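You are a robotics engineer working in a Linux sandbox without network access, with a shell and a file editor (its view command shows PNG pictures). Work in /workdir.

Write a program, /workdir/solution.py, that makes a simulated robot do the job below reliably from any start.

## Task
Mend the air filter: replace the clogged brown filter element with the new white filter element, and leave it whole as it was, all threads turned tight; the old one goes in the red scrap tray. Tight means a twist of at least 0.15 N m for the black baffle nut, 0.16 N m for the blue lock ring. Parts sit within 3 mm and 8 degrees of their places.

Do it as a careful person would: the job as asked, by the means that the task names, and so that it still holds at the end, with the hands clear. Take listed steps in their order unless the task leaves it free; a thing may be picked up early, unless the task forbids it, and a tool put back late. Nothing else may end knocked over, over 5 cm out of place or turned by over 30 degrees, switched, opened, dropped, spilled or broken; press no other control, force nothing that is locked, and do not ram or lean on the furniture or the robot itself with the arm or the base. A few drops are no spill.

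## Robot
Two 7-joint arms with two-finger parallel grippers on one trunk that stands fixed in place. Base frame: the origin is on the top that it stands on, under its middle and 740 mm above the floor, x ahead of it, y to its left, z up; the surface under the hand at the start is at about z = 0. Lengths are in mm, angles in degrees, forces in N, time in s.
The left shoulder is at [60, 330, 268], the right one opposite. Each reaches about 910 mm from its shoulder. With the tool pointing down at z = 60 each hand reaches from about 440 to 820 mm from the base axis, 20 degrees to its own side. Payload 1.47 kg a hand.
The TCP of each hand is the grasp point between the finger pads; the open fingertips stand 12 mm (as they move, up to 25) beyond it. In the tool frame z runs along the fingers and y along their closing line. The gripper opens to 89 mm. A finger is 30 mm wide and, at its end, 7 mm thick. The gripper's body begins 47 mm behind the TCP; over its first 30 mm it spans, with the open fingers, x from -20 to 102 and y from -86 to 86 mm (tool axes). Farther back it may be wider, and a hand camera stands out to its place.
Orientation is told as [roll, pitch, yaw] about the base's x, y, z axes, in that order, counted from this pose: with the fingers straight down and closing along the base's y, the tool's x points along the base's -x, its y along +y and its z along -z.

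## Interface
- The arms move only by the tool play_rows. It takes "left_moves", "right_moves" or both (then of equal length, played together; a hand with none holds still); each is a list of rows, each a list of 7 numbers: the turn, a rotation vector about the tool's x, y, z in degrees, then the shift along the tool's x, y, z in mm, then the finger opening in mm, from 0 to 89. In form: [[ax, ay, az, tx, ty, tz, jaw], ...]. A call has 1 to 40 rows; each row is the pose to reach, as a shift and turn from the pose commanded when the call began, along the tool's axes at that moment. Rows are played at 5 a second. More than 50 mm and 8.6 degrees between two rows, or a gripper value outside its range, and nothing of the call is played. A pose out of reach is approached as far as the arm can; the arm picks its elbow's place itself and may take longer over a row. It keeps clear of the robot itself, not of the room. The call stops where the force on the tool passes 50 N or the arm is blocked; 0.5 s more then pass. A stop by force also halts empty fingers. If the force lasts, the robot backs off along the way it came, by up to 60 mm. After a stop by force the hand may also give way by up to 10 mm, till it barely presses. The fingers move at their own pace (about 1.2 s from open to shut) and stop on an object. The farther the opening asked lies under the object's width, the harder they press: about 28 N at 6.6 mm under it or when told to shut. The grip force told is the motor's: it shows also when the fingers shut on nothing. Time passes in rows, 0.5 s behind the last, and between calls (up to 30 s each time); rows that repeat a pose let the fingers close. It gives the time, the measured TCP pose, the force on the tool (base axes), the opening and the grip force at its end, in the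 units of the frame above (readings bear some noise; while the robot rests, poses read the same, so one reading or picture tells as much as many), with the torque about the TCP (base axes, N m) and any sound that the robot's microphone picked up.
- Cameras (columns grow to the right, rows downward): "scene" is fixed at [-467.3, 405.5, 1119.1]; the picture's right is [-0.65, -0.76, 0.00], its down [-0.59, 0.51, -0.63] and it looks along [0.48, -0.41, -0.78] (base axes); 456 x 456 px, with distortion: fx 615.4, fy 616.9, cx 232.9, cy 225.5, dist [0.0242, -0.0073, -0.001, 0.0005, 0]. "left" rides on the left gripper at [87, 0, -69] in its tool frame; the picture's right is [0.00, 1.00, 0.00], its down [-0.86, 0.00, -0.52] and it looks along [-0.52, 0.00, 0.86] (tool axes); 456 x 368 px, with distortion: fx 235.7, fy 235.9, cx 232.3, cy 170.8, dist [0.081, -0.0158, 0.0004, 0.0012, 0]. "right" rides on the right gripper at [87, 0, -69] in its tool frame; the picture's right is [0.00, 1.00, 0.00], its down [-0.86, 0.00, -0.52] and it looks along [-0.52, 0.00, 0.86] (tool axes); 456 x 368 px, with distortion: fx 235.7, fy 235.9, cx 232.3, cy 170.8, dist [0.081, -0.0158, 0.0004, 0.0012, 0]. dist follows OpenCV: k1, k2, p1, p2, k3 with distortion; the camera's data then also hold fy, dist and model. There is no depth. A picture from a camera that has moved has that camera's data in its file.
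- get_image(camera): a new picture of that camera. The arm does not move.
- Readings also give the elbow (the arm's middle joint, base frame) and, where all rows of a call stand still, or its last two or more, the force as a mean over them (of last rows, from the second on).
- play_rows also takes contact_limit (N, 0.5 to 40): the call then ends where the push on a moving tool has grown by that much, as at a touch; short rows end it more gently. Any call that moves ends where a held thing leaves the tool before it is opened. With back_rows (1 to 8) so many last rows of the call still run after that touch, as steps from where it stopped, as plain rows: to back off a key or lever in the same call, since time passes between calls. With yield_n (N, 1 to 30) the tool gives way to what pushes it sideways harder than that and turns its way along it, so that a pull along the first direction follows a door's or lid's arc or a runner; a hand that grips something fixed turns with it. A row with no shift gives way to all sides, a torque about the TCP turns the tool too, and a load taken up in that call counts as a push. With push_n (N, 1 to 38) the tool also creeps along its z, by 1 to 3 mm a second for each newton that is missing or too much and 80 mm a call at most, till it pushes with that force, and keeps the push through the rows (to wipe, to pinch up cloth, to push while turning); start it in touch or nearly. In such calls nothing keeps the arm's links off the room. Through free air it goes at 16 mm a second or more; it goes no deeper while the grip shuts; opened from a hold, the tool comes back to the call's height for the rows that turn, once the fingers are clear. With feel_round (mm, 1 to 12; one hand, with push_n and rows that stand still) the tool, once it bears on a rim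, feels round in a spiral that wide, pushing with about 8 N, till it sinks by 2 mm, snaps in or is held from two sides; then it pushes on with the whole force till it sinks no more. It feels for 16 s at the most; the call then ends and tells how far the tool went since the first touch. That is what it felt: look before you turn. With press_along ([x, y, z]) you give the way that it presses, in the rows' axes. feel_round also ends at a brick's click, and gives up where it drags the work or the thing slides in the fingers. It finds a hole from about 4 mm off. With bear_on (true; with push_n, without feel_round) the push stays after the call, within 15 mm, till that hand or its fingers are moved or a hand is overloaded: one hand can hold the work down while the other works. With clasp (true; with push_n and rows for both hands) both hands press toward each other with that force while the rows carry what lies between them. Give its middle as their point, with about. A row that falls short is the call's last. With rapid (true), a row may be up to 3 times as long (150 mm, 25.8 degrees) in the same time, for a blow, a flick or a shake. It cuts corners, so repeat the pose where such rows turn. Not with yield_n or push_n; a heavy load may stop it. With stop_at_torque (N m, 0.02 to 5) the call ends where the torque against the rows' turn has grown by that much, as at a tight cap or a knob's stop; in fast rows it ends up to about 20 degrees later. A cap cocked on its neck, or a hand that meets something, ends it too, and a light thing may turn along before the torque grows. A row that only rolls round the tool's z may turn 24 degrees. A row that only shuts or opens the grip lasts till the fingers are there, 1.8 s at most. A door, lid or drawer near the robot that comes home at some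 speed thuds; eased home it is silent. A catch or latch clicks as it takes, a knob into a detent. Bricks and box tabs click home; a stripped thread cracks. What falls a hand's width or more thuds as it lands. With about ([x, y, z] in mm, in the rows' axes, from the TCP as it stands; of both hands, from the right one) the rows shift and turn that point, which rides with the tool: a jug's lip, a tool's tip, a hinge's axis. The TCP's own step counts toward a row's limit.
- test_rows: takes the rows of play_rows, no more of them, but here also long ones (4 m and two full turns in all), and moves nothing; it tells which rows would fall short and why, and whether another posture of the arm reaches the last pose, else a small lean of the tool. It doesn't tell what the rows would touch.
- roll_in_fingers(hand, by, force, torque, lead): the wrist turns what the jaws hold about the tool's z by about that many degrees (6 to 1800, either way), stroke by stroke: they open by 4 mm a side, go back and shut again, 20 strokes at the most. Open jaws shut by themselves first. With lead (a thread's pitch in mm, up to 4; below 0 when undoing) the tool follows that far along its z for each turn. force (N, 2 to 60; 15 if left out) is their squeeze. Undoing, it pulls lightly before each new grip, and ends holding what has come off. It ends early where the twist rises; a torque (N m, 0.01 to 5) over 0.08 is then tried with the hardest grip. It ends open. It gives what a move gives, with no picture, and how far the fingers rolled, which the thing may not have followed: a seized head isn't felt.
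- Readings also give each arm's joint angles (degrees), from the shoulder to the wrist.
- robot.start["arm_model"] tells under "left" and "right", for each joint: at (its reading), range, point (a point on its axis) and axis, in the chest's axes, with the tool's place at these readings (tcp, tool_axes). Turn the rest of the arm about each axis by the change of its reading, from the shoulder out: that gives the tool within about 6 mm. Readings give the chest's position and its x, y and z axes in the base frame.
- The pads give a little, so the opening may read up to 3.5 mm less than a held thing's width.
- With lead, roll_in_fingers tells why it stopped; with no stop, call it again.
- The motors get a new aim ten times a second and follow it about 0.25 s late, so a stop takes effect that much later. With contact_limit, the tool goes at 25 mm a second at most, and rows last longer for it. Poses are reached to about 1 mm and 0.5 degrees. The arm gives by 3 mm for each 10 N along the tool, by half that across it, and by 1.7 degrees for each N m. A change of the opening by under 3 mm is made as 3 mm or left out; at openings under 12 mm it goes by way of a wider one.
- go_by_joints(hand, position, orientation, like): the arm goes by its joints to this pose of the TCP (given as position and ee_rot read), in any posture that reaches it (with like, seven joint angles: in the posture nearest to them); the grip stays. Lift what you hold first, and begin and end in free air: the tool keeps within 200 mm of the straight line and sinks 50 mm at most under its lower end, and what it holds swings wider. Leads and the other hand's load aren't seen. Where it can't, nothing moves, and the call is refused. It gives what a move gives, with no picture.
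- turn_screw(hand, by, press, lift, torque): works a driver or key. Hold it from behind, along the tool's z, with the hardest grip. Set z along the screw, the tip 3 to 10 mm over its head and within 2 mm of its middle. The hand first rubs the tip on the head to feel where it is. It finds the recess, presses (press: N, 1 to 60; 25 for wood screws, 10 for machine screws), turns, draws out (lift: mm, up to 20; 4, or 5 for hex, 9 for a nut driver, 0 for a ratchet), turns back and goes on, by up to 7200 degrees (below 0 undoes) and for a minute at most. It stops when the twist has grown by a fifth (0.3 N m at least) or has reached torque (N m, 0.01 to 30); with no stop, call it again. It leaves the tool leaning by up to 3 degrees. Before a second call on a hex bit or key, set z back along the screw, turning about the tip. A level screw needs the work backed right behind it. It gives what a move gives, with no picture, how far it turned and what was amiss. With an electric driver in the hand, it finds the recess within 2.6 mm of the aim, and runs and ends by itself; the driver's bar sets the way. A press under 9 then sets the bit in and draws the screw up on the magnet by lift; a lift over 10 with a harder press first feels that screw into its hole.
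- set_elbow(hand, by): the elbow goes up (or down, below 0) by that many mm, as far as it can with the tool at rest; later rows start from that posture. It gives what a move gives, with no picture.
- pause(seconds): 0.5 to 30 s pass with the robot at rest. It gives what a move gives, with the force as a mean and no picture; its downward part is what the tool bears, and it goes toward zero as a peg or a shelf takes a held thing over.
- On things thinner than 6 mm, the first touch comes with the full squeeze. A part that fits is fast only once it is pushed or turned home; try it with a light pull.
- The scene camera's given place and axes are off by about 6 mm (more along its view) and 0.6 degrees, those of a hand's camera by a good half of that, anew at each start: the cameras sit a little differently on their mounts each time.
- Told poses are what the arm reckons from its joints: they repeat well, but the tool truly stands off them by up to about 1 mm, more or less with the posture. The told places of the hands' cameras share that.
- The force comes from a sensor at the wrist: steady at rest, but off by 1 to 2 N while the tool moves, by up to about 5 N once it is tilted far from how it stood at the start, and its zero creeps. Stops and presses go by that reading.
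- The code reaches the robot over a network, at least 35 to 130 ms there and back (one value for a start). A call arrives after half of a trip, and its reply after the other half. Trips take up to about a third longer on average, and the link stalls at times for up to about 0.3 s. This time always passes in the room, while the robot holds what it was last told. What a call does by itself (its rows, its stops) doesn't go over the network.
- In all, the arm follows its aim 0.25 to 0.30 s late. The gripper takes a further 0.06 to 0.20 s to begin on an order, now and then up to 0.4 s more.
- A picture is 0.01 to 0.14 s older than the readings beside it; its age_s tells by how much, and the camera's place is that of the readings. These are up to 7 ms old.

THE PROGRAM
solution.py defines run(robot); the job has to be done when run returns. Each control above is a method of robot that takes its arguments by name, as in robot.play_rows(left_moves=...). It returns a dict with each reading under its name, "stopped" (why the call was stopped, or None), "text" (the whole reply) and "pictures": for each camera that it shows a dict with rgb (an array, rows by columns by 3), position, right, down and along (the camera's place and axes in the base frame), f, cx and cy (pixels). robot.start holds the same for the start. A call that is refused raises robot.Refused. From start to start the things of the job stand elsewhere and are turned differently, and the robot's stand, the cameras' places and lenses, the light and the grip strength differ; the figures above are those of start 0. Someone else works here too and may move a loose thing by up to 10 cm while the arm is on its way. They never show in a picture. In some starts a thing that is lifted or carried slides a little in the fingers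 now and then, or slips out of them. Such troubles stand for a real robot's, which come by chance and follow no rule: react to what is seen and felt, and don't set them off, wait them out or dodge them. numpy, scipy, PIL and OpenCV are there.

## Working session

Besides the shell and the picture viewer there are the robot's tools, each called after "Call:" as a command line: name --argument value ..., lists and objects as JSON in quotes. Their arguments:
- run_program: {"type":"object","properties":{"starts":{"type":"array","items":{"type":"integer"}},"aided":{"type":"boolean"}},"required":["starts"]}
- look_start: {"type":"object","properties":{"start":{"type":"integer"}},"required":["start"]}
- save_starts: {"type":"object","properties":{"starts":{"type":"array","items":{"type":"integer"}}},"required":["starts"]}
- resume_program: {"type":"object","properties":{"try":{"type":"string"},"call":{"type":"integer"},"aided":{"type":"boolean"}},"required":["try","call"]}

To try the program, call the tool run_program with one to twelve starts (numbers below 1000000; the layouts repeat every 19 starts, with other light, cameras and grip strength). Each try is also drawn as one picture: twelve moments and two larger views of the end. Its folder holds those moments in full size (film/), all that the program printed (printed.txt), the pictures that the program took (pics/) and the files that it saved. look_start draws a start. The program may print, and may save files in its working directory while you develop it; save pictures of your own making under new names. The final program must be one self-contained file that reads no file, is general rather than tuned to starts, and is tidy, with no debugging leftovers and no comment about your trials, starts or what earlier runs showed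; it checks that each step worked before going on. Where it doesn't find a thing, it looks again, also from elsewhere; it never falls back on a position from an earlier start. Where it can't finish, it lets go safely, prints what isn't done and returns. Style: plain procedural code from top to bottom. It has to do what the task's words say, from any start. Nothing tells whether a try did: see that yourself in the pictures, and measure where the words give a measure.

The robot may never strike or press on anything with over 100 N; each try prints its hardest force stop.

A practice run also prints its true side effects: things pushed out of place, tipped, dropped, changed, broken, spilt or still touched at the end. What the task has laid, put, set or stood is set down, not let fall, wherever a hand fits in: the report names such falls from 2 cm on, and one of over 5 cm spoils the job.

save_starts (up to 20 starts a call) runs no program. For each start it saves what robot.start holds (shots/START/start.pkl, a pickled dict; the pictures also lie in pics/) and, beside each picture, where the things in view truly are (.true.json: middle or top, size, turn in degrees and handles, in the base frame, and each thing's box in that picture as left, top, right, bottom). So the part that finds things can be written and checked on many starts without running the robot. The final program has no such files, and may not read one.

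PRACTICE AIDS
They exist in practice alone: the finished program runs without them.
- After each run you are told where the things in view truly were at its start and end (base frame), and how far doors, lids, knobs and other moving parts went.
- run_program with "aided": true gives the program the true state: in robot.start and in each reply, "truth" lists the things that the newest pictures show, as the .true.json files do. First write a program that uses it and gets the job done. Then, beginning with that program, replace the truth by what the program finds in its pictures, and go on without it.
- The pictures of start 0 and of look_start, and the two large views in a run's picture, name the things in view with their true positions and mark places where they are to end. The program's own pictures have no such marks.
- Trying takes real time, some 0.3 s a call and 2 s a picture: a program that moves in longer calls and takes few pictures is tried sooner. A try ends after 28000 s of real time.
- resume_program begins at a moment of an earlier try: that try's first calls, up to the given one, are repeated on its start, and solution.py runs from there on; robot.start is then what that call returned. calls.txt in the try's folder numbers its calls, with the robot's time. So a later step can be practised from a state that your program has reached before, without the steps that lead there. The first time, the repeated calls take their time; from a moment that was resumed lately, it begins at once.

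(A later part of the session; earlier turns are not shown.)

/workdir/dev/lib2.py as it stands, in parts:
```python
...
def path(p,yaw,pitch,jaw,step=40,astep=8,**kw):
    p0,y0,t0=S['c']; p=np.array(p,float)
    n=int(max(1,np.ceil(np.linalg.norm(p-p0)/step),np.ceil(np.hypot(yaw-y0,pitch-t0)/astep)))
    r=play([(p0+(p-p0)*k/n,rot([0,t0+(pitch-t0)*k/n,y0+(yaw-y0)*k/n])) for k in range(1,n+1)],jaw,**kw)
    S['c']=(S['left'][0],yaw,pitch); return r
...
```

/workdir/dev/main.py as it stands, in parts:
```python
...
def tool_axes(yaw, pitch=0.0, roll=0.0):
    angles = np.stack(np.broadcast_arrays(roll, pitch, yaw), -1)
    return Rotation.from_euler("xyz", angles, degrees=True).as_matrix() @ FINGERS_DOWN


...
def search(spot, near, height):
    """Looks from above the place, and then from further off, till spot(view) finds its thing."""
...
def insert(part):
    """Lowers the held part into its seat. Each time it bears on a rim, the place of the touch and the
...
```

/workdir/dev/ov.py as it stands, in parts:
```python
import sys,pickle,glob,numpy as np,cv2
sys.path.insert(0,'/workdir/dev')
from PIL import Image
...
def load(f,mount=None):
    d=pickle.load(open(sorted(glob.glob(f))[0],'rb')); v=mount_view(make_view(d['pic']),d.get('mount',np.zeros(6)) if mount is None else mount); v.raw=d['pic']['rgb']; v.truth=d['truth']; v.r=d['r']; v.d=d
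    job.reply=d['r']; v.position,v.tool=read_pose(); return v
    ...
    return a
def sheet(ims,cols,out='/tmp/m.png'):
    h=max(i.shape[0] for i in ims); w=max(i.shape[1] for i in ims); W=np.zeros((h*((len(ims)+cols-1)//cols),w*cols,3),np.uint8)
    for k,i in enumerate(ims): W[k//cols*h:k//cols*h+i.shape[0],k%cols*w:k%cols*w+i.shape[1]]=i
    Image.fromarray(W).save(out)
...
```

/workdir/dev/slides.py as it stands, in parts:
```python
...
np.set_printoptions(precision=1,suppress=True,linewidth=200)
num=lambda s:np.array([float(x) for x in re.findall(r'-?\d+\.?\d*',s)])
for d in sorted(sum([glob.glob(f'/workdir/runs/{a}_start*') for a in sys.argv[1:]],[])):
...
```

Call:
run_program --starts '[7,8,9,12,13,14,15,16,17,18,19,20]' --aided true

```text
start 7: the program ran to its end; ended at 971 s after 532 calls; force stops 0; side effects: none; picture: runs/029_start7/film.png
truly, at the start (base frame, mm): new white filter element middle [174.0, -289.0, 18.0], turned -33.0 degrees; clear filter bowl middle [140.0, -170.0, 95.0], turned -90.0 degrees; grey bowl guard middle [140.0, -170.0, 90.0], turned -90.0 degrees; black baffle nut middle [140.0, -170.0, 95.0], turned -90.0 degrees; blue lock ring middle [140.0, -170.0, 61.0], turned -90.0 degrees; scrap top [212.0, 109.0, 4.0], turned -132.0 degrees; leaflet middle [396.0, -236.0, 133.0], turned -90.0 degrees; red scrap tray middle [212.0, 109.0, 18.0], turned -132.0 degrees
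truly, at the end (base frame, mm): new white filter element middle [140.0, -169.0, 70.0], turned -33.0 degrees; clear filter bowl middle [139.0, -170.0, 95.0], turned -90.0 degrees; grey bowl guard middle [140.0, -170.0, 90.0], turned -87.0 degrees; black baffle nut middle [140.0, -170.0, 95.0], turned 22.0 degrees; blue lock ring middle [140.0, -170.0, 61.0], turned -41.0 degrees; clogged brown filter element middle [213.0, 110.0, 22.0], turned -90.0 degrees; scrap top [212.0, 109.0, 4.0], turned -132.0 degrees; leaflet middle [396.0, -236.0, 133.0], turned -90.0 degrees; red scrap tray middle [212.0, 109.0, 18.0], turned -132.0 degrees
Done.

start 8: the program ran to its end; ended at 1011 s after 568 calls; force stops 0; side effects: none; picture: runs/029_start8/film.png
truly, at the start (base frame, mm): new white filter element middle [137.0, -54.0, 18.0], turned -65.0 degrees; clear filter bowl middle [140.0, -220.0, 95.0], turned -90.0 degrees; grey bowl guard middle [140.0, -220.0, 90.0], turned -90.0 degrees; black baffle nut middle [140.0, -220.0, 95.0], turned -90.0 degrees; blue lock ring middle [140.0, -220.0, 61.0], turned -90.0 degrees; scrap top [244.0, 218.0, 4.0], turned -134.0 degrees; leaflet middle [392.0, -267.0, 133.0], turned -79.0 degrees
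truly, at the end (base frame, mm): clear filter bowl middle [140.0, -220.0, 95.0], turned -90.0 degrees; grey bowl guard middle [139.0, -221.0, 90.0], turned -90.0 degrees; black baffle nut middle [140.0, -220.0, 95.0], turned 21.0 degrees; blue lock ring middle [140.0, -220.0, 61.0], turned -44.0 degrees; clogged brown filter element middle [246.0, 220.0, 22.0], turned -90.0 degrees; scrap top [244.0, 218.0, 4.0], turned -134.0 degrees; leaflet middle [392.0, -267.0, 133.0], turned -79.0 degrees
Done.

start 9: the program ran to its end; ended at 500 s after 288 calls; force stops 0; side effects: af element is still touched; picture: runs/029_start9/film.png
truly, at the start (base frame, mm): new white filter element middle [235.0, 55.0, 18.0], turned -58.0 degrees; clear filter bowl middle [190.0, -220.0, 95.0], turned -90.0 degrees; grey bowl guard middle [190.0, -220.0, 90.0], turned -90.0 degrees; black baffle nut middle [190.0, -220.0, 95.0], turned -90.0 degrees; blue lock ring middle [190.0, -220.0, 61.0], turned -90.0 degrees; scrap top [264.0, 210.0, 4.0], turned -75.0 degrees; leaflet middle [450.0, -302.0, 133.0], turned -94.0 degrees; foam crash pad middle [530.0, 300.0, 10.0], turned -89.0 degrees
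truly, at the end (base frame, mm): new white filter element middle [165.0, 129.0, 88.0], turned -59.0 degrees; clear filter bowl middle [289.0, -100.0, 43.0], turned -90.0 degrees; grey bowl guard middle [185.0, -70.0, 29.0], turned -90.0 degrees; black baffle nut middle [350.0, -11.0, 7.0], turned 39.0 degrees; blue lock ring middle [184.0, -70.0, 8.0], turned -45.0 degrees; clogged brown filter element middle [265.0, 211.0, 22.0], turned -99.0 degrees; red scrap tray middle [264.0, 210.0, 18.0], turned -75.0 degrees; foam crash pad middle [530.0, 300.0, 10.0], turned -89.0 degrees
Trying again: the arm was stopped (stopped in row 2 (left hand): the arm was blocked (forearm on something outside); the commanded pose is now the measured one).
Trying again: the arm was stopped (stopped in row 4 (left hand): the arm was blocked (forearm on something outside); the commanded pose is now the measured one).
Not done: the arm was stopped (stopped in row 3 (left hand): the arm was blocked (forearm on something outside); the commanded pose is now the measured one).

start 12: the program ran to its end; ended at 563 s after 306 calls; force stops 0; side effects: none; picture: runs/029_start12/film.png
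truly, at the start (base frame, mm): new white filter element middle [177.0, -54.0, 18.0], turned -115.0 degrees; clear filter bowl middle [190.0, -170.0, 95.0], turned -90.0 degrees; grey bowl guard middle [190.0, -170.0, 90.0], turned -90.0 degrees; black baffle nut middle [190.0, -170.0, 95.0], turned -90.0 degrees; blue lock ring middle [190.0, -170.0, 61.0], turned -90.0 degrees; scrap top [427.0, 127.0, 4.0], turned -132.0 degrees; leaflet middle [496.0, -306.0, 133.0], turned -73.0 degrees; red scrap tray middle [427.0, 127.0, 18.0], turned -132.0 degrees
truly, at the end (base frame, mm): new white filter element middle [190.0, -171.0, 70.0], turned -58.0 degrees; clear filter bowl middle [245.0, 50.0, 43.0], turned -90.0 degrees; grey bowl guard middle [306.0, -40.0, 29.0], turned -90.0 degrees; black baffle nut middle [140.0, 64.0, 7.0], turned 40.0 degrees; blue lock ring middle [305.0, -40.0, 8.0], turned -45.0 degrees; leaflet middle [496.0, -306.0, 133.0], turned -73.0 degrees; red scrap tray middle [427.0, 127.0, 18.0], turned -132.0 degrees
Trying again: the hand cannot get to [140.  64.  28.].
Trying again: the hand cannot get to [140.  64.  28.].
Not done: the hand cannot get to [140.  64.  28.].

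start 13: the program ran to its end; ended at 990 s after 524 calls; force stops 0; side effects: none; picture: runs/029_start13/film.png
truly, at the start (base frame, mm): new white filter element middle [264.0, -67.0, 18.0], turned 43.0 degrees; clear filter bowl middle [190.0, -170.0, 95.0], turned -90.0 degrees; grey bowl guard middle [190.0, -170.0, 90.0], turned -90.0 degrees; black baffle nut middle [190.0, -170.0, 95.0], turned -90.0 degrees; blue lock ring middle [190.0, -170.0, 61.0], turned -90.0 degrees; scrap top [195.0, 94.0, 4.0], turned -11.0 degrees; leaflet middle [453.0, -212.0, 133.0], turned -100.0 degrees; red scrap tray middle [195.0, 94.0, 18.0], turned -11.0 degrees
truly, at the end (base frame, mm): clear filter bowl middle [190.0, -170.0, 95.0], turned -90.0 degrees; grey bowl guard middle [190.0, -170.0, 90.0], turned -90.0 degrees; black baffle nut middle [190.0, -170.0, 95.0], turned 35.0 degrees; blue lock ring middle [190.0, -170.0, 61.0], turned -46.0 degrees; clogged brown filter element middle [196.0, 95.0, 22.0], turned -90.0 degrees; scrap top [195.0, 94.0, 4.0], turned -11.0 degrees; leaflet middle [453.0, -212.0, 133.0], turned -100.0 degrees; red scrap tray middle [195.0, 94.0, 18.0], turned -11.0 degrees
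Done.

start 14: the program ran to its end; ended at 1013 s after 542 calls; force stops 0; side effects: none; picture: runs/029_start14/film.png
truly, at the start (base frame, mm): new white filter element middle [268.0, -11.0, 18.0], turned 74.0 degrees; clear filter bowl middle [140.0, -170.0, 95.0], turned -90.0 degrees; grey bowl guard middle [140.0, -170.0, 90.0], turned -90.0 degrees; black baffle nut middle [140.0, -170.0, 95.0], turned -90.0 degrees; blue lock ring middle [140.0, -170.0, 61.0], turned -90.0 degrees; clogged brown filter element middle [140.0, -170.0, 70.0], turned -90.0 degrees; scrap top [335.0, 234.0, 4.0], turned -101.0 degrees; leaflet middle [410.0, -290.0, 133.0], turned -70.0 degrees; red scrap tray middle [335.0, 234.0, 18.0], turned -101.0 degrees
truly, at the end (base frame, mm): new white filter element middle [140.0, -171.0, 70.0], turned 74.0 degrees; clear filter bowl middle [140.0, -170.0, 95.0], turned -90.0 degrees; grey bowl guard middle [140.0, -171.0, 90.0], turned -90.0 degrees; black baffle nut middle [140.0, -170.0, 95.0], turned 25.0 degrees; blue lock ring middle [140.0, -170.0, 61.0], turned -45.0 degrees; clogged brown filter element middle [336.0, 235.0, 22.0], turned -90.0 degrees; leaflet middle [410.0, -290.0, 133.0], turned -70.0 degrees
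Done.

start 15: the program ran to its end; ended at 1018 s after 528 calls; force stops 0; side effects: none; picture: runs/029_start15/film.png
truly, at the start (base frame, mm): new white filter element middle [269.0, 11.0, 18.0], turned 89.0 degrees; clear filter bowl middle [190.0, -220.0, 95.0], turned -90.0 degrees; grey bowl guard middle [190.0, -220.0, 90.0], turned -90.0 degrees; black baffle nut middle [190.0, -220.0, 95.0], turned -90.0 degrees; blue lock ring middle [190.0, -220.0, 61.0], turned -90.0 degrees; clogged brown filter element middle [190.0, -220.0, 70.0], turned -90.0 degrees; scrap top [411.0, 148.0, 4.0], turned -120.0 degrees; leaflet middle [486.0, -172.0, 133.0], turned -92.0 degrees; red scrap tray middle [411.0, 148.0, 18.0], turned -120.0 degrees
truly, at the end (base frame, mm): clear filter bowl middle [190.0, -220.0, 95.0], turned -65.0 degrees; grey bowl guard middle [190.0, -220.0, 90.0], turned -89.0 degrees; black baffle nut middle [190.0, -220.0, 95.0], turned 135.0 degrees; blue lock ring middle [190.0, -220.0, 61.0], turned -42.0 degrees; leaflet middle [486.0, -172.0, 133.0], turned -92.0 degrees
Done.

start 16: the program ran to its end; ended at 946 s after 521 calls; force stops 0; side effects: none; picture: runs/029_start16/film.png
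truly, at the start (base frame, mm): new white filter element middle [331.0, -57.0, 18.0], turned 66.0 degrees; clear filter bowl middle [190.0, -220.0, 95.0], turned -90.0 degrees; grey bowl guard middle [190.0, -220.0, 90.0], turned -90.0 degrees; black baffle nut middle [190.0, -220.0, 95.0], turned -90.0 degrees; blue lock ring middle [190.0, -220.0, 61.0], turned -90.0 degrees; clogged brown filter element middle [190.0, -220.0, 70.0], turned -90.0 degrees; scrap top [497.0, 78.0, 4.0], turned -141.0 degrees; red scrap tray middle [497.0, 78.0, 18.0], turned -141.0 degrees; leaflet middle [506.0, -260.0, 133.0], turned -96.0 degrees
truly, at the end (base frame, mm): clear filter bowl middle [190.0, -220.0, 95.0], turned -90.0 degrees; grey bowl guard middle [190.0, -220.0, 90.0], turned -90.0 degrees; black baffle nut middle [190.0, -220.0, 95.0], turned 22.0 degrees; blue lock ring middle [190.0, -220.0, 61.0], turned -47.0 degrees; leaflet middle [506.0, -260.0, 133.0], turned -96.0 degrees
Done.

start 17: the program ran to its end; ended at 1046 s after 558 calls; force stops 0; side effects: none; picture: runs/029_start17/film.png
truly, at the start (base frame, mm): new white filter element middle [230.0, -298.0, 18.0], turned -30.0 degrees; clear filter bowl middle [140.0, -220.0, 95.0], turned -90.0 degrees; grey bowl guard middle [140.0, -220.0, 90.0], turned -90.0 degrees; black baffle nut middle [140.0, -220.0, 95.0], turned -90.0 degrees; blue lock ring middle [140.0, -220.0, 61.0], turned -90.0 degrees; scrap top [279.0, 141.0, 4.0], turned -128.0 degrees; leaflet middle [447.0, -198.0, 133.0], turned -92.0 degrees; red scrap tray middle [279.0, 141.0, 18.0], turned -128.0 degrees
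truly, at the end (base frame, mm): clear filter bowl middle [140.0, -221.0, 95.0], turned -104.0 degrees; grey bowl guard middle [140.0, -220.0, 90.0], turned -84.0 degrees; black baffle nut middle [140.0, -220.0, 95.0], turned 26.0 degrees; blue lock ring middle [140.0, -220.0, 61.0], turned -60.0 degrees; leaflet middle [447.0, -198.0, 133.0], turned -92.0 degrees
Done.

start 18: the program ran to its end; ended at 1024 s after 531 calls; force stops 0; side effects: none; picture: runs/029_start18/film.png
truly, at the start (base frame, mm): new white filter element middle [239.0, -55.0, 18.0], turned 147.0 degrees; clear filter bowl middle [190.0, -170.0, 95.0], turned -90.0 degrees; grey bowl guard middle [190.0, -170.0, 90.0], turned -90.0 degrees; black baffle nut middle [190.0, -170.0, 95.0], turned -90.0 degrees; blue lock ring middle [190.0, -170.0, 61.0], turned -90.0 degrees; scrap top [434.0, 83.0, 4.0], turned -71.0 degrees; leaflet middle [497.0, -247.0, 133.0], turned -98.0 degrees; red scrap tray middle [434.0, 83.0, 18.0], turned -71.0 degrees
truly, at the end (base frame, mm): clear filter bowl middle [190.0, -170.0, 95.0], turned -89.0 degrees; grey bowl guard middle [190.0, -170.0, 90.0], turned -90.0 degrees; black baffle nut middle [190.0, -170.0, 95.0], turned 24.0 degrees; blue lock ring middle [190.0, -170.0, 61.0], turned -47.0 degrees; clogged brown filter element middle [436.0, 84.0, 22.0], turned -90.0 degrees; scrap top [434.0, 83.0, 4.0], turned -71.0 degrees; leaflet middle [497.0, -247.0, 133.0], turned -98.0 degrees; red scrap tray middle [434.0, 83.0, 18.0], turned -71.0 degrees
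Done.

start 19: the program ran to its end; ended at 1053 s after 604 calls; force stops 0; side effects: none; picture: runs/029_start19/film.png
truly, at the start (base frame, mm): new white filter element middle [247.0, -98.0, 18.0], turned -4.0 degrees; clear filter bowl middle [140.0, -120.0, 95.0], turned -90.0 degrees; grey bowl guard middle [140.0, -120.0, 90.0], turned -90.0 degrees; black baffle nut middle [140.0, -120.0, 95.0], turned -90.0 degrees; blue lock ring middle [140.0, -120.0, 61.0], turned -90.0 degrees; scrap top [144.0, 73.0, 4.0], turned -132.0 degrees; leaflet middle [420.0, -219.0, 133.0], turned -89.0 degrees; red scrap tray middle [144.0, 73.0, 18.0], turned -132.0 degrees
truly, at the end (base frame, mm): clear filter bowl middle [140.0, -120.0, 95.0], turned -89.0 degrees; grey bowl guard middle [141.0, -120.0, 90.0], turned -90.0 degrees; black baffle nut middle [140.0, -120.0, 95.0], turned 22.0 degrees; blue lock ring middle [140.0, -120.0, 61.0], turned -43.0 degrees; clogged brown filter element middle [145.0, 74.0, 22.0], turned -120.0 degrees; scrap top [144.0, 73.0, 4.0], turned -132.0 degrees; red scrap tray middle [144.0, 73.0, 18.0], turned -132.0 degrees; leaflet middle [420.0, -219.0, 133.0], turned -89.0 degrees
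Trying again: the filter bowl does not go into its seat.
Done.

start 20: the program ran to its end; ended at 1001 s after 538 calls; force stops 0; side effects: none; picture: runs/029_start20/film.png
truly, at the start (base frame, mm): new white filter element middle [121.0, -110.0, 18.0], turned -116.0 degrees; clear filter bowl middle [190.0, -170.0, 95.0], turned -90.0 degrees; grey bowl guard middle [190.0, -170.0, 90.0], turned -90.0 degrees; black baffle nut middle [190.0, -170.0, 95.0], turned -90.0 degrees; blue lock ring middle [190.0, -170.0, 61.0], turned -90.0 degrees; clogged brown filter element middle [190.0, -170.0, 70.0], turned -90.0 degrees; leaflet middle [429.0, -246.0, 133.0], turned -75.0 degrees; red scrap tray middle [305.0, 233.0, 18.0], turned -92.0 degrees
truly, at the end (base frame, mm): new white filter element middle [190.0, -170.0, 70.0], turned -71.0 degrees; clear filter bowl middle [190.0, -170.0, 95.0], turned -90.0 degrees; grey bowl guard middle [190.0, -170.0, 90.0], turned -90.0 degrees; black baffle nut middle [190.0, -170.0, 95.0], turned 22.0 degrees; blue lock ring middle [190.0, -170.0, 61.0], turned -46.0 degrees; leaflet middle [429.0, -246.0, 133.0], turned -75.0 degrees
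Done.
```

```bash
cd /workdir && echo == 9; tail -60 runs/029_start9/log.txt | cut -c1-260; echo == 12;  grep -E '^ *(<|!)' runs/029_start12/log.txt | cut -c1-220 | tail -32
```

```text
== 9
        > search <lambda> [232.02  57.88   0.  ] 260
          > travel [232.02  57.88 260.   195.     0.  ]
            #271 play 4 t 481.2 [231.6, 57.4, 141.4] [0.0, 0.0, -135.1] F [0.0, 0.4, -0.1] T [-0.05, -0.01, 0.0] w 44.4 0.0 E [-40.1, 335.0, 548.0] 
            #272 go_b 0 t 482.7 [231.8, 57.7, 260.1] [0.2, -0.2, -165.0] F [0.4, 0.5, -0.5] T [-0.06, 0.05, 0.0] w 44.4 0.0 E [-89.0, 339.0, 525.0] 
          #273 picture 24
          > spot_part view24 new element 0 [232.02  57.88   0.  ] 400
            > fit_standing view24 new element [164.2  126.67   0.  ] 7
            < fit_standing new element ([165.72 126.54   0.  ], 0.69) TRUTH [[167.0, 128.0, 18.0], 0, [0.0, 36.0]]
            > fit_standing view24 new element [  73.81 -248.45    0.  ] 7
            < fit_standing new element (None, 0.23) TRUTH [[167.0, 128.0, 18.0], 0, [0.0, 36.0]]
            > fit_standing view24 new element [-18.75 308.78   0.  ] 7
            < fit_standing new element (None, 0.32) TRUTH [[167.0, 128.0, 18.0], 0, [0.0, 36.0]]
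            > fit_standing view24 new element [ 93.34 307.05   0.  ] 7
            < fit_standing new element (None, 0.17) TRUTH [[167.0, 128.0, 18.0], 0, [0.0, 36.0]]
            > fit_standing view24 new element [ 130.19 -279.5     0.  ] 7
            < fit_standing new element (None, 0.26) TRUTH [[167.0, 128.0, 18.0], 0, [0.0, 36.0]]
            > fit_standing view24 new element [ 362.65 -105.17    0.  ] 7
            < fit_standing new element (None, 0.14) TRUTH [[167.0, 128.0, 18.0], 0, [0.0, 36.0]]
          < spot_part new element [165.72 126.54   0.  ] TRUTH [[167.0, 128.0, 18.0], 0, [0.0, 36.0]]
        < search  [165.72 126.54   0.  ] 
      > grip_pose new element [165.72 126.54   0.  ]
      < grip_pose new element [165.72 126.54  44.   225.     0.  ] 
      #274 play 1 t 483.8 [231.9, 57.7, 259.9] [0.1, -0.2, -165.0] F [0.4, 0.3, -0.2] T [-0.03, 0.04, -0.01] w 44.4 0.0 E [-89.0, 338.0, 525.9] 
      > travel [165.72 126.54  78.   225.     0.  ]
        #275 go_b 0 t 484.9 [198.4, 92.0, 200.0] [-0.1, -0.1, -150.0] F [0.2, 0.5, -0.1] T [-0.06, 0.02, 0.0] w 44.4 0.0 E [-154.1, 329.0, 475.0] 
        #276 go_b 0 t 486.1 [165.5, 126.4, 140.9] [-0.1, 0.1, -135.1] F [0.2, 0.3, -0.1] T [-0.04, 0.02, -0.01] w 44.4 0.1 E [-202.9, 339.9, 408.0] 
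        #277 play 4 t 487.4 [167.2, 127.2, 141.5] [-0.2, -0.2, -134.8] F [0.1, 0.3, -0.2] T [-0.04, 0.01, -0.01] w 44.4 0.0 E [-142.7, 403.0, 473.0] the left forearm leant on something, up to 32 N / stops so far: 1 / stopped in row 2 (left hand): the arm was b
      ! travel the arm was stopped (stopped in row 2 (left hand): the arm was blocked (forearm on something outside); the commanded pose is now the measured one)
    ! hover_over the arm was stopped (stopped in row 2 (left hand): the arm was blocked (forearm on something outside); the commanded pose is now the measured one)
  ! pick_up the arm was stopped (stopped in row 2 (left hand): the arm was blocked (forearm on something outside); the commanded pose is now the measured one)
  > pick_up new element
    > hover_over new element
      > grip_pose new element [165.72 126.54   0.  ]
      < grip_pose new element [165.72 126.54  44.   255.     0.  ] 
      #278 play 1 t 488.2 [167.3, 127.3, 141.4] [-0.2, -0.2, -134.8] F [0.1, 0.2, -0.3] T [-0.03, 0.0, -0.01] w 44.4 0.2 E [-143.9, 403.0, 473.2] stops so far: 1
      > travel [165.72 126.54  78.   255.     0.  ]
        #279 go_b 0 t 489.4 [165.7, 126.5, 141.1] [0.1, -0.1, -105.0] F [0.1, 0.4, -0.1] T [-0.06, 0.0, 0.0] w 44.4 0.1 E [-198.0, 346.8, 415.0] stops so far: 1
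        #280 play 4 t 491.2 [165.5, 126.4, 78.3] [-0.1, -0.1, -105.0] F [0.1, 0.1, 0.0] T [-0.03, 0.02, -0.01] w 44.4 0.1 E [-107.9, 383.1, 507.9] stops so far: 1
      #281 picture 25
      > fit_standing view25 new element [165.72 126.54   0.  ] 16
      < fit_standing new element ([167.46 128.22   0.  ], 0.57) TRUTH [[167.0, 128.0, 18.0], 0, [0.0, 36.0]]
    < hover_over new element [167.46 128.22  44.   255.     0.  ] 
    #282 play 1 t 492.1 [166.8, 128.9, 72.9] [0.0, -0.1, -105.0] F [0.2, 0.2, 0.0] T [-0.04, 0.02, 0.0] w 44.4 0.0 E [-99.1, 383.0, 513.9] stops so far: 1
    #283 play 6 t 493.9 [167.7, 128.3, 43.3] [0.0, 0.0, -104.9] F [0.1, 0.3, 0.0] T [-0.04, 0.0, 0.0] w 44.4 0.2 E [-41.9, 364.1, 545.1] stops so far: 1
    #284 play 1 t 495.9 [168.0, 128.2, 44.4] [0.0, -0.1, -104.9] F [0.1, 0.1, 0.3] T [-0.01, 0.0, -0.01] w 24.8 18.9 E [-44.0, 366.0, 545.1] stops so far: 1
    > seen_slide
      #285 picture 26
    < seen_slide new element 0.22 TRUTH [[168.0, 128.0, 18.0], 0, [0.0, 36.0]] held [-0.05 -0.   44.4 ] 0.0 foot [167.97 128.08   0.  ]
    #286 play 3 t 497.2 [167.5, 127.8, 58.6] [0.0, -0.1, -104.9] F [0.2, 0.4, -0.2] T [-0.05, 0.02, -0.01] w 24.8 18.7 E [-61.0, 380.8, 534.9] stops so far: 1
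  > insert new element
    > travel [ 190.12 -220.18  157.4   225.      0.  ]
      #287 play 5 t 499.2 [166.1, 128.1, 98.3] [0.1, -0.2, -105.1] F [0.1, 0.4, -0.1] T [-0.05, -0.01, -0.02] w 24.8 19.4 E [-114.0, 403.1, 498.0] the left forearm leant on something, up to 24 N / stops so far: 2 / stopped in row 4 (left hand): the arm was blo
    ! travel the arm was stopped (stopped in row 4 (left hand): the arm was blocked (forearm on something outside); the commanded pose is now the measured one)
  ! insert the arm was stopped (stopped in row 4 (left hand): the arm was blocked (forearm on something outside); the commanded pose is now the measured one)
  > insert new element
    > travel [ 190.12 -220.18  157.4   225.      0.  ]
      #288 play 4 t 500.3 [164.5, 128.8, 114.2] [-0.1, 0.1, -105.3] F [0.1, 0.3, -0.2] T [-0.03, 0.0, -0.01] w 24.8 19.6 E [-124.0, 409.0, 489.1] the left forearm leant on something, up to 35 N / stops so far: 3 / stopped in row 3 (left hand): the arm was bloc
    ! travel the arm was stopped (stopped in row 3 (left hand): the arm was blocked (forearm on something outside); the commanded pose is now the measured one)
  ! insert the arm was stopped (stopped in row 3 (left hand): the arm was blocked (forearm on something outside); the commanded pose is now the measured one)
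! transfer the arm was stopped (stopped in row 3 (left hand): the arm was blocked (forearm on something outside); the commanded pose is now the measured one)
== 12
    < let_go  [429.15 128.76   4.1 ] 
  < put_in_tray clogged element None TRUTH [[429.0, 128.0, 22.0], 0, [4.0, 40.0]] TRAY [[427.0, 127.0, 18.0], 0, [0.0, 35.0]]
      < grip_pose new element [173.54 -60.19  44.    60.     0.  ] 
      < fit_standing new element (None, 0.13) TRUTH [[128.0, -53.0, 18.0], 0, [0.0, 36.0]]
            < fit_standing new element ([126.41 -53.94   0.  ], 0.73) TRUTH [[126.0, -53.0, 18.0], 0, [0.0, 36.0]]
            < fit_standing new element (None, 0.36) TRUTH [[126.0, -53.0, 18.0], 0, [0.0, 36.0]]
            < fit_standing new element (None, 0.27) TRUTH [[126.0, -53.0, 18.0], 0, [0.0, 36.0]]
            < fit_standing new element (None, 0.22) TRUTH [[126.0, -53.0, 18.0], 0, [0.0, 36.0]]
            < fit_standing new element (None, 0.33) TRUTH [[126.0, -53.0, 18.0], 0, [0.0, 36.0]]
            < fit_standing new element (None, 0.30) TRUTH [[126.0, -53.0, 18.0], 0, [0.0, 36.0]]
          < spot_part new element [126.41 -53.94   0.  ] TRUTH [[126.0, -53.0, 18.0], 0, [0.0, 36.0]]
        < search  [126.41 -53.94   0.  ] 
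      < grip_pose new element [126.41 -53.94  44.   165.     0.  ] 
      < fit_standing new element ([126.73 -53.72   0.  ], 0.63) TRUTH [[126.0, -53.0, 18.0], 0, [0.0, 36.0]]
    < hover_over new element [126.73 -53.72  44.   165.     0.  ] 
    < seen_slide new element -0.32 TRUTH [[126.0, -53.0, 18.0], 0, [0.0, 36.0]] held [ 0.01  0.   44.1 ] 0.0 foot [126.83 -53.33   0.  ]
    < seen_slide new element -0.64 TRUTH [[190.0, -171.0, 132.0], 0, [114.0, 150.0]] held [ 0.01  0.   44.1 ] 0.0 foot [ 191.15 -170.45  113.7 ]
    < seen_slide new element -0.71 TRUTH [[190.0, -171.0, 76.0], 0, [58.0, 94.0]] held [ 0.01  0.   44.1 ] 0.0 foot [ 190.92 -170.3    57.5 ]
    < seen_slide new element -0.47 TRUTH [[190.0, -171.0, 70.0], 0, [52.0, 88.0]] held [ 0.01  0.   44.1 ] 0.0 foot [ 190.79 -169.89   51.6 ]
    < let_go  [ 190.79 -169.89   51.6 ] 
    < seen_height new element 52.33 TRUTH [[190.0, -171.0, 70.0], 0, [52.0, 88.0]]
  < insert new element None TRUTH [[190.0, -171.0, 70.0], 0, [52.0, 88.0]]
      ! grip_pose the hand cannot get to [140.  64.  28.]
    ! hover_over the hand cannot get to [140.  64.  28.]
  ! pick_up the hand cannot get to [140.  64.  28.]
      ! grip_pose the hand cannot get to [140.  64.  28.]
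    ! hover_over the hand cannot get to [140.  64.  28.]
  ! pick_up the hand cannot get to [140.  64.  28.]
      ! grip_pose the hand cannot get to [140.  64.  28.]
    ! hover_over the hand cannot get to [140.  64.  28.]
  ! pick_up the hand cannot get to [140.  64.  28.]
! transfer the hand cannot get to [140.  64.  28.]
```

View /workdir/runs/029_start9/film.png

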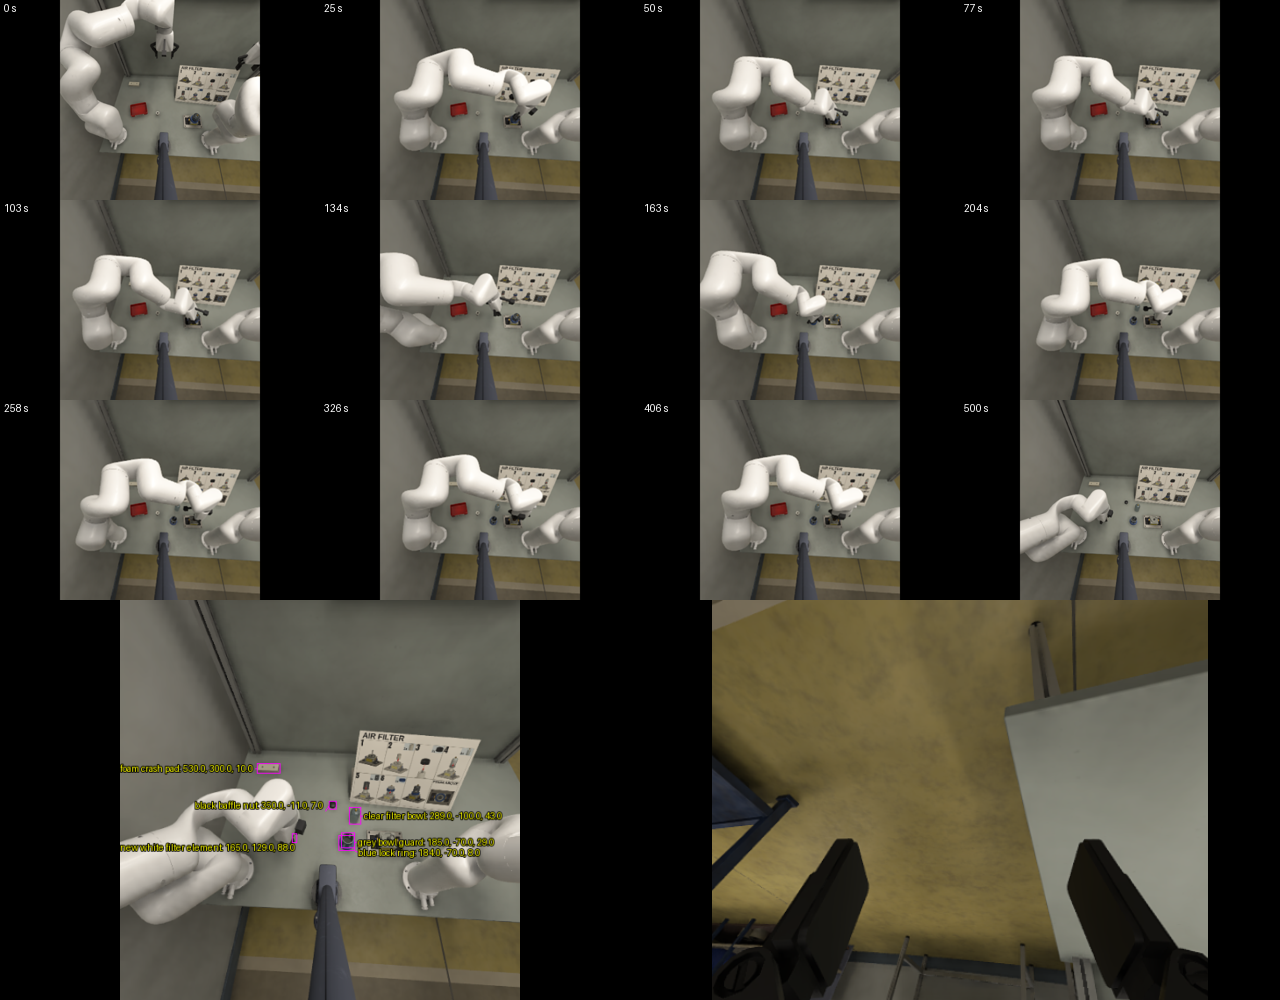

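```bash
cd /workdir && cat > dev/elb.py <<'EOF'
import sys,re,glob,numpy as np,pickle
sys.path.insert(0,'/workdir/dev')
from main import *
import matplotlib; matplotlib.use('Agg'); import matplotlib.pyplot as plt
num=lambda s:np.array([float(x) for x in re.findall(r'-?\d+\.?\d*',s)])
R=[]
for f in glob.glob('/workdir/runs/02[6-9]_start*/log.txt'):
    for l in open(f):
        m=re.search(r'#\d+ play (\d+) t \S+ (\[.*?\]) (\[.*?\]) F .* E (\[.*?\])(.*)',l)
        if m:
            p,r,e=num(m[2]),num(m[3]),num(m[4]); w=p-270*tool_axes(r[2],r[1],r[0])[:,2]
            R.append([*w,*e,'leant' in m[5]])
R=np.array(R); r=np.hypot(R[:,0]-60,R[:,1]-330)
fig,a=plt.subplots(1,2,figsize=(14,6))
s=a[0].scatter(r,R[:,2]-270,c=R[:,4],cmap='jet',vmin=300,vmax=410,s=14); plt.colorbar(s); k=R[:,6]>0; a[0].scatter(r[k],R[k,2]-270,marker='x',c='k',s=80); a[0].set_xlim(200,450)
s=a[1].scatter(R[:,0],R[:,1],c=R[:,4],cmap='jet',vmin=300,vmax=410,s=14); a[1].set_aspect(1)
plt.savefig('/tmp/m.png',dpi=80); print(R[k].round())
EOF
python3 dev/elb.py; python3 -c "
import pickle;d=pickle.load(open('/workdir/shots/0/start.pkl','rb'));print(d['arm_model']['left'])"; grep -E '^ *(<|!)' runs/029_start19/log.txt | grep -A40 'hover_over filter bowl' | tail -52 | cut -c1-200
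```

```text
{'at': [48.73, 4.29, 0.27, 94.34, -0.04, 81.35, -131.01], 'range': [[-175.0, 175.0], [-116.0, 118.0], [-175.0, 175.0], [-3.0, 181.0], [-175.0, 175.0], [-95.0, 178.0], [-175.0, 175.0]], 'point': [[60.0, 330.0, 0.0], [60.0, 330.0, 0.0], [74.5, 313.5, 292.2], [108.8, 274.0, 288.3], [338.6, 9.7, 313.5], [338.6, 9.7, 313.5], [388.5, -47.7, 216.5]], 'axis': [[0.0, 0.0, -1.0], [0.7516, 0.6596, 0.0], [-0.0494, 0.0563, -0.9972], [0.7547, 0.656, -0.0004], [-0.6486, 0.7462, 0.1502], [0.7548, 0.656, 0.0004], [-0.0005, -0.0001, 1.0]], 'slides': [False, False, False, False, False, False, False], 'tcp': [388.6, -47.7, 66.7], 'tool_axes': [[-1.0, 0.0003, -0.0005], [0.0003, 1.0, 0.0001], [0.0005, 0.0001, -1.0]]}
    < seen_slide new element 0.01 TRUTH [[140.0, -120.0, 70.0], 0, [52.0, 88.0]] held [-0.17  0.   43.6 ] 0.0 foot [ 139.94 -120.56   52.2 ]
    < let_go  [ 139.94 -120.56   52.2 ] 
    < seen_height new element 52.49 TRUTH [[140.0, -120.0, 70.0], 0, [52.0, 88.0]]
  < insert new element None TRUTH [[140.0, -120.0, 70.0], 0, [52.0, 88.0]]
      < grip_pose baffle nut [395.04  94.17  27.5  225.     0.  ] 
      < fit_standing baffle nut ([395.15  94.17   0.  ], 0.76) TRUTH [[395.0, 95.0, 7.0], 0, [0.0, 15.0]]
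    < hover_over baffle nut [395.15  94.17  27.5  225.     0.  ] 
    < seen_slide baffle nut -0.55 TRUTH [[395.0, 95.0, 7.0], 0, [0.0, 15.0]] held [-0.24  0.   27.9 ] 0.0 foot [394.76  94.56   0.  ]
    < seen_slide baffle nut -0.19 TRUTH [[141.0, -120.0, 120.0], 0, [113.0, 127.0]] held [-0.24  0.   27.9 ] 0.0 foot [ 140.79 -121.14  112.7 ]
    < seen_slide baffle nut -0.22 TRUTH [[140.0, -120.0, 101.0], 0, [94.0, 108.0]] held [-0.24  0.   27.9 ] 0.0 foot [ 139.56 -120.7    93.9 ]
    < let_go  [ 139.56 -120.7    93.9 ] 
    < seen_height baffle nut 94.65 TRUTH [[140.0, -120.0, 101.0], 0, [94.0, 108.0]]
  < insert baffle nut None TRUTH [[140.0, -120.0, 101.0], 0, [94.0, 108.0]]
< tighten  None TRUTH ring [[305.0, 65.0, 8.0], 0, [0.0, 16.0]] nut [[140.0, -120.0, 95.0], 0, [88.0, 102.0]]
      < grip_pose filter bowl [260.47 168.96  63.   225.     0.  ] 
--
    < hover_over filter bowl [260.64 168.75  63.   225.     0.  ] 
    < seen_slide filter bowl -0.21 TRUTH [[261.0, 169.0, 43.0], 0, [0.0, 86.0]] held [ 0.24 -0.   62.6 ] 0.0 foot [260.69 168.69  -0.  ]
    < seen_slide filter bowl -0.50 TRUTH [[138.0, -122.0, 160.0], 1, [116.0, 203.0]] held [ 0.24 -0.   62.6 ] 0.0 foot [ 140.02 -120.83  117.1 ]
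    < seen_slide filter bowl -0.51 TRUTH [[139.0, -122.0, 145.0], 1, [102.0, 188.0]] held [ 0.24 -0.   62.6 ] 0.0 foot [ 140.3  -121.41  102.1 ]
    < seen_slide filter bowl -0.54 TRUTH [[140.0, -121.0, 144.0], 1, [101.0, 187.0]] held [ 0.24 -0.   62.6 ] 0.0 foot [ 140.91 -120.53  101.2 ]
    < seen_slide filter bowl -0.75 TRUTH [[139.0, -121.0, 144.0], 1, [101.0, 188.0]] held [ 0.24 -0.   62.6 ] 0.0 foot [ 140.02 -120.18  101.8 ]
    < seen_slide filter bowl -0.90 TRUTH [[140.0, -121.0, 101.0], 1, [58.0, 144.0]] held [ 0.24 -0.   62.6 ] 0.0 foot [ 141.47 -119.78   58.1 ]
    < seen_slide filter bowl 0.02 TRUTH [[140.0, -122.0, 102.0], 1, [59.0, 145.0]] held [ 0.24 -0.   61.7 ] 0.0 foot [ 141.47 -120.93   59.8 ]
    < seen_slide filter bowl 0.23 TRUTH [[141.0, -122.0, 102.0], 1, [59.0, 145.0]] held [ 0.24 -0.   61.7 ] 0.0 foot [ 141.82 -120.43   59.8 ]
    < seen_slide filter bowl 0.52 TRUTH [[141.0, -122.0, 103.0], 1, [60.0, 147.0]] held [ 0.24 -0.   61.7 ] 0.0 foot [ 141.81 -120.17   61.71]
    < seen_slide filter bowl 0.27 TRUTH [[141.0, -122.0, 107.0], 0, [64.0, 150.0]] held [ 0.24 -0.   61.7 ] 0.0 foot [ 142.12 -120.63   65.5 ]
    < seen_slide filter bowl 0.16 TRUTH [[140.0, -122.0, 109.0], 0, [66.0, 152.0]] held [ 0.24 -0.   61.7 ] 0.0 foot [ 141.55 -120.4    67.2 ]
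    < seen_slide filter bowl 0.46 TRUTH [[140.0, -122.0, 102.0], 0, [58.0, 145.0]] held [ 0.24 -0.   61.7 ] 0.0 foot [ 141.57 -120.53   60.  ]
    < seen_slide filter bowl 0.17 TRUTH [[140.0, -122.0, 103.0], 1, [59.0, 146.0]] held [ 0.24 -0.   61.7 ] 0.0 foot [ 141.56 -121.03   60.8 ]
    < seen_slide filter bowl 0.52 TRUTH [[141.0, -122.0, 106.0], 0, [63.0, 149.0]] held [ 0.24 -0.   61.7 ] 0.0 foot [ 142.25 -120.55   64.5 ]
    < seen_slide filter bowl 0.23 TRUTH [[140.0, -122.0, 110.0], 1, [66.0, 153.0]] held [ 0.24 -0.   61.7 ] 0.0 foot [ 141.82 -120.47   67.8 ]
    < seen_slide filter bowl 0.24 TRUTH [[141.0, -122.0, 114.0], 1, [71.0, 157.0]] held [ 0.24 -0.   61.7 ] 0.0 foot [ 141.79 -120.4    72.  ]
  ! insert the filter bowl does not go into its seat
    < seen_slide filter bowl 0.16 TRUTH [[139.0, -122.0, 159.0], 1, [116.0, 202.0]] held [ 0.24 -0.   61.7 ] 0.0 foot [ 139.79 -121.1   117.1 ]
    < seen_slide filter bowl -0.02 TRUTH [[140.0, -121.0, 144.0], 1, [100.0, 187.0]] held [ 0.24 -0.   61.7 ] 0.0 foot [ 140.95 -120.16  102.  ]
    < seen_slide filter bowl 0.40 TRUTH [[139.0, -121.0, 136.0], 0, [93.0, 179.0]] held [ 0.24 -0.   61.7 ] 0.0 foot [ 140.07 -119.63   94.1 ]
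    < seen_slide filter bowl 0.18 TRUTH [[139.0, -122.0, 102.0], 1, [59.0, 145.0]] held [ 0.24 -0.   61.7 ] 0.0 foot [ 140.54 -120.65   60.  ]
    < seen_slide filter bowl -0.23 TRUTH [[140.0, -120.0, 95.0], 1, [52.0, 139.0]] held [ 0.24 -0.   61.7 ] 0.0 foot [ 141.39 -119.11   53.3 ]
    < let_go  [ 141.39 -119.11   53.3 ] 
    < seen_height filter bowl 53.98 TRUTH [[140.0, -120.0, 95.0], 0, [52.0, 138.0]]
  < insert filter bowl None TRUTH [[140.0, -120.0, 95.0], 0, [52.0, 138.0]]
      < grip_pose bowl guard with the lock ring [305.26  64.88  51.   225.     0.  ] 
      < fit_standing bowl guard with the lock ring ([305.53  64.78   0.  ], 0.78) TRUTH [[305.0, 65.0, 29.0], 0, [0.0, 58.0]]
    < hover_over bowl guard with the lock ring [305.53  64.78  51.   225.     0.  ] 
    < seen_slide bowl guard with the lock ring -0.22 TRUTH [[306.0, 65.0, 29.0], 0, [0.0, 58.0]] held [ 0.09  0.   51.1 ] 0.0 foot [305.43  64.88  -0.  ]
    < seen_slide bowl guard with the lock ring -0.07 TRUTH [[140.0, -121.0, 189.0], 0, [160.0, 218.0]] held [ 0.09  0.   51.1 ] 0.0 foot [ 139.63 -120.87  160.1 ]
    < seen_slide bowl guard with the lock ring 0.21 TRUTH [[140.0, -120.0, 90.0], 0, [61.0, 119.0]] held [ 0.09  0.   51.1 ] 0.0 foot [ 140.43 -120.67   61.1 ]
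    < let_go  [ 140.43 -120.67   61.1 ] 
    < seen_height bowl guard with the lock ring 60.52 TRUTH [[141.0, -120.0, 90.0], 0, [61.0, 119.0]]
  < insert bowl guard with the lock ring None TRUTH [[141.0, -120.0, 90.0], 0, [61.0, 119.0]]
< tighten  None TRUTH ring [[140.0, -120.0, 61.0], 0, [53.0, 69.0]] nut [[140.0, -120.0, 95.0], 0, [88.0, 102.0]]Traceback (most recent call last):
  File "/workdir/dev/elb.py", line 4, in <module>
    import matplotlib; matplotlib.use('Agg'); import matplotlib.pyplot as plt
    ^^^^^^^^^^^^^^^^^
ModuleNotFoundError: No module named 'matplotlib'
```

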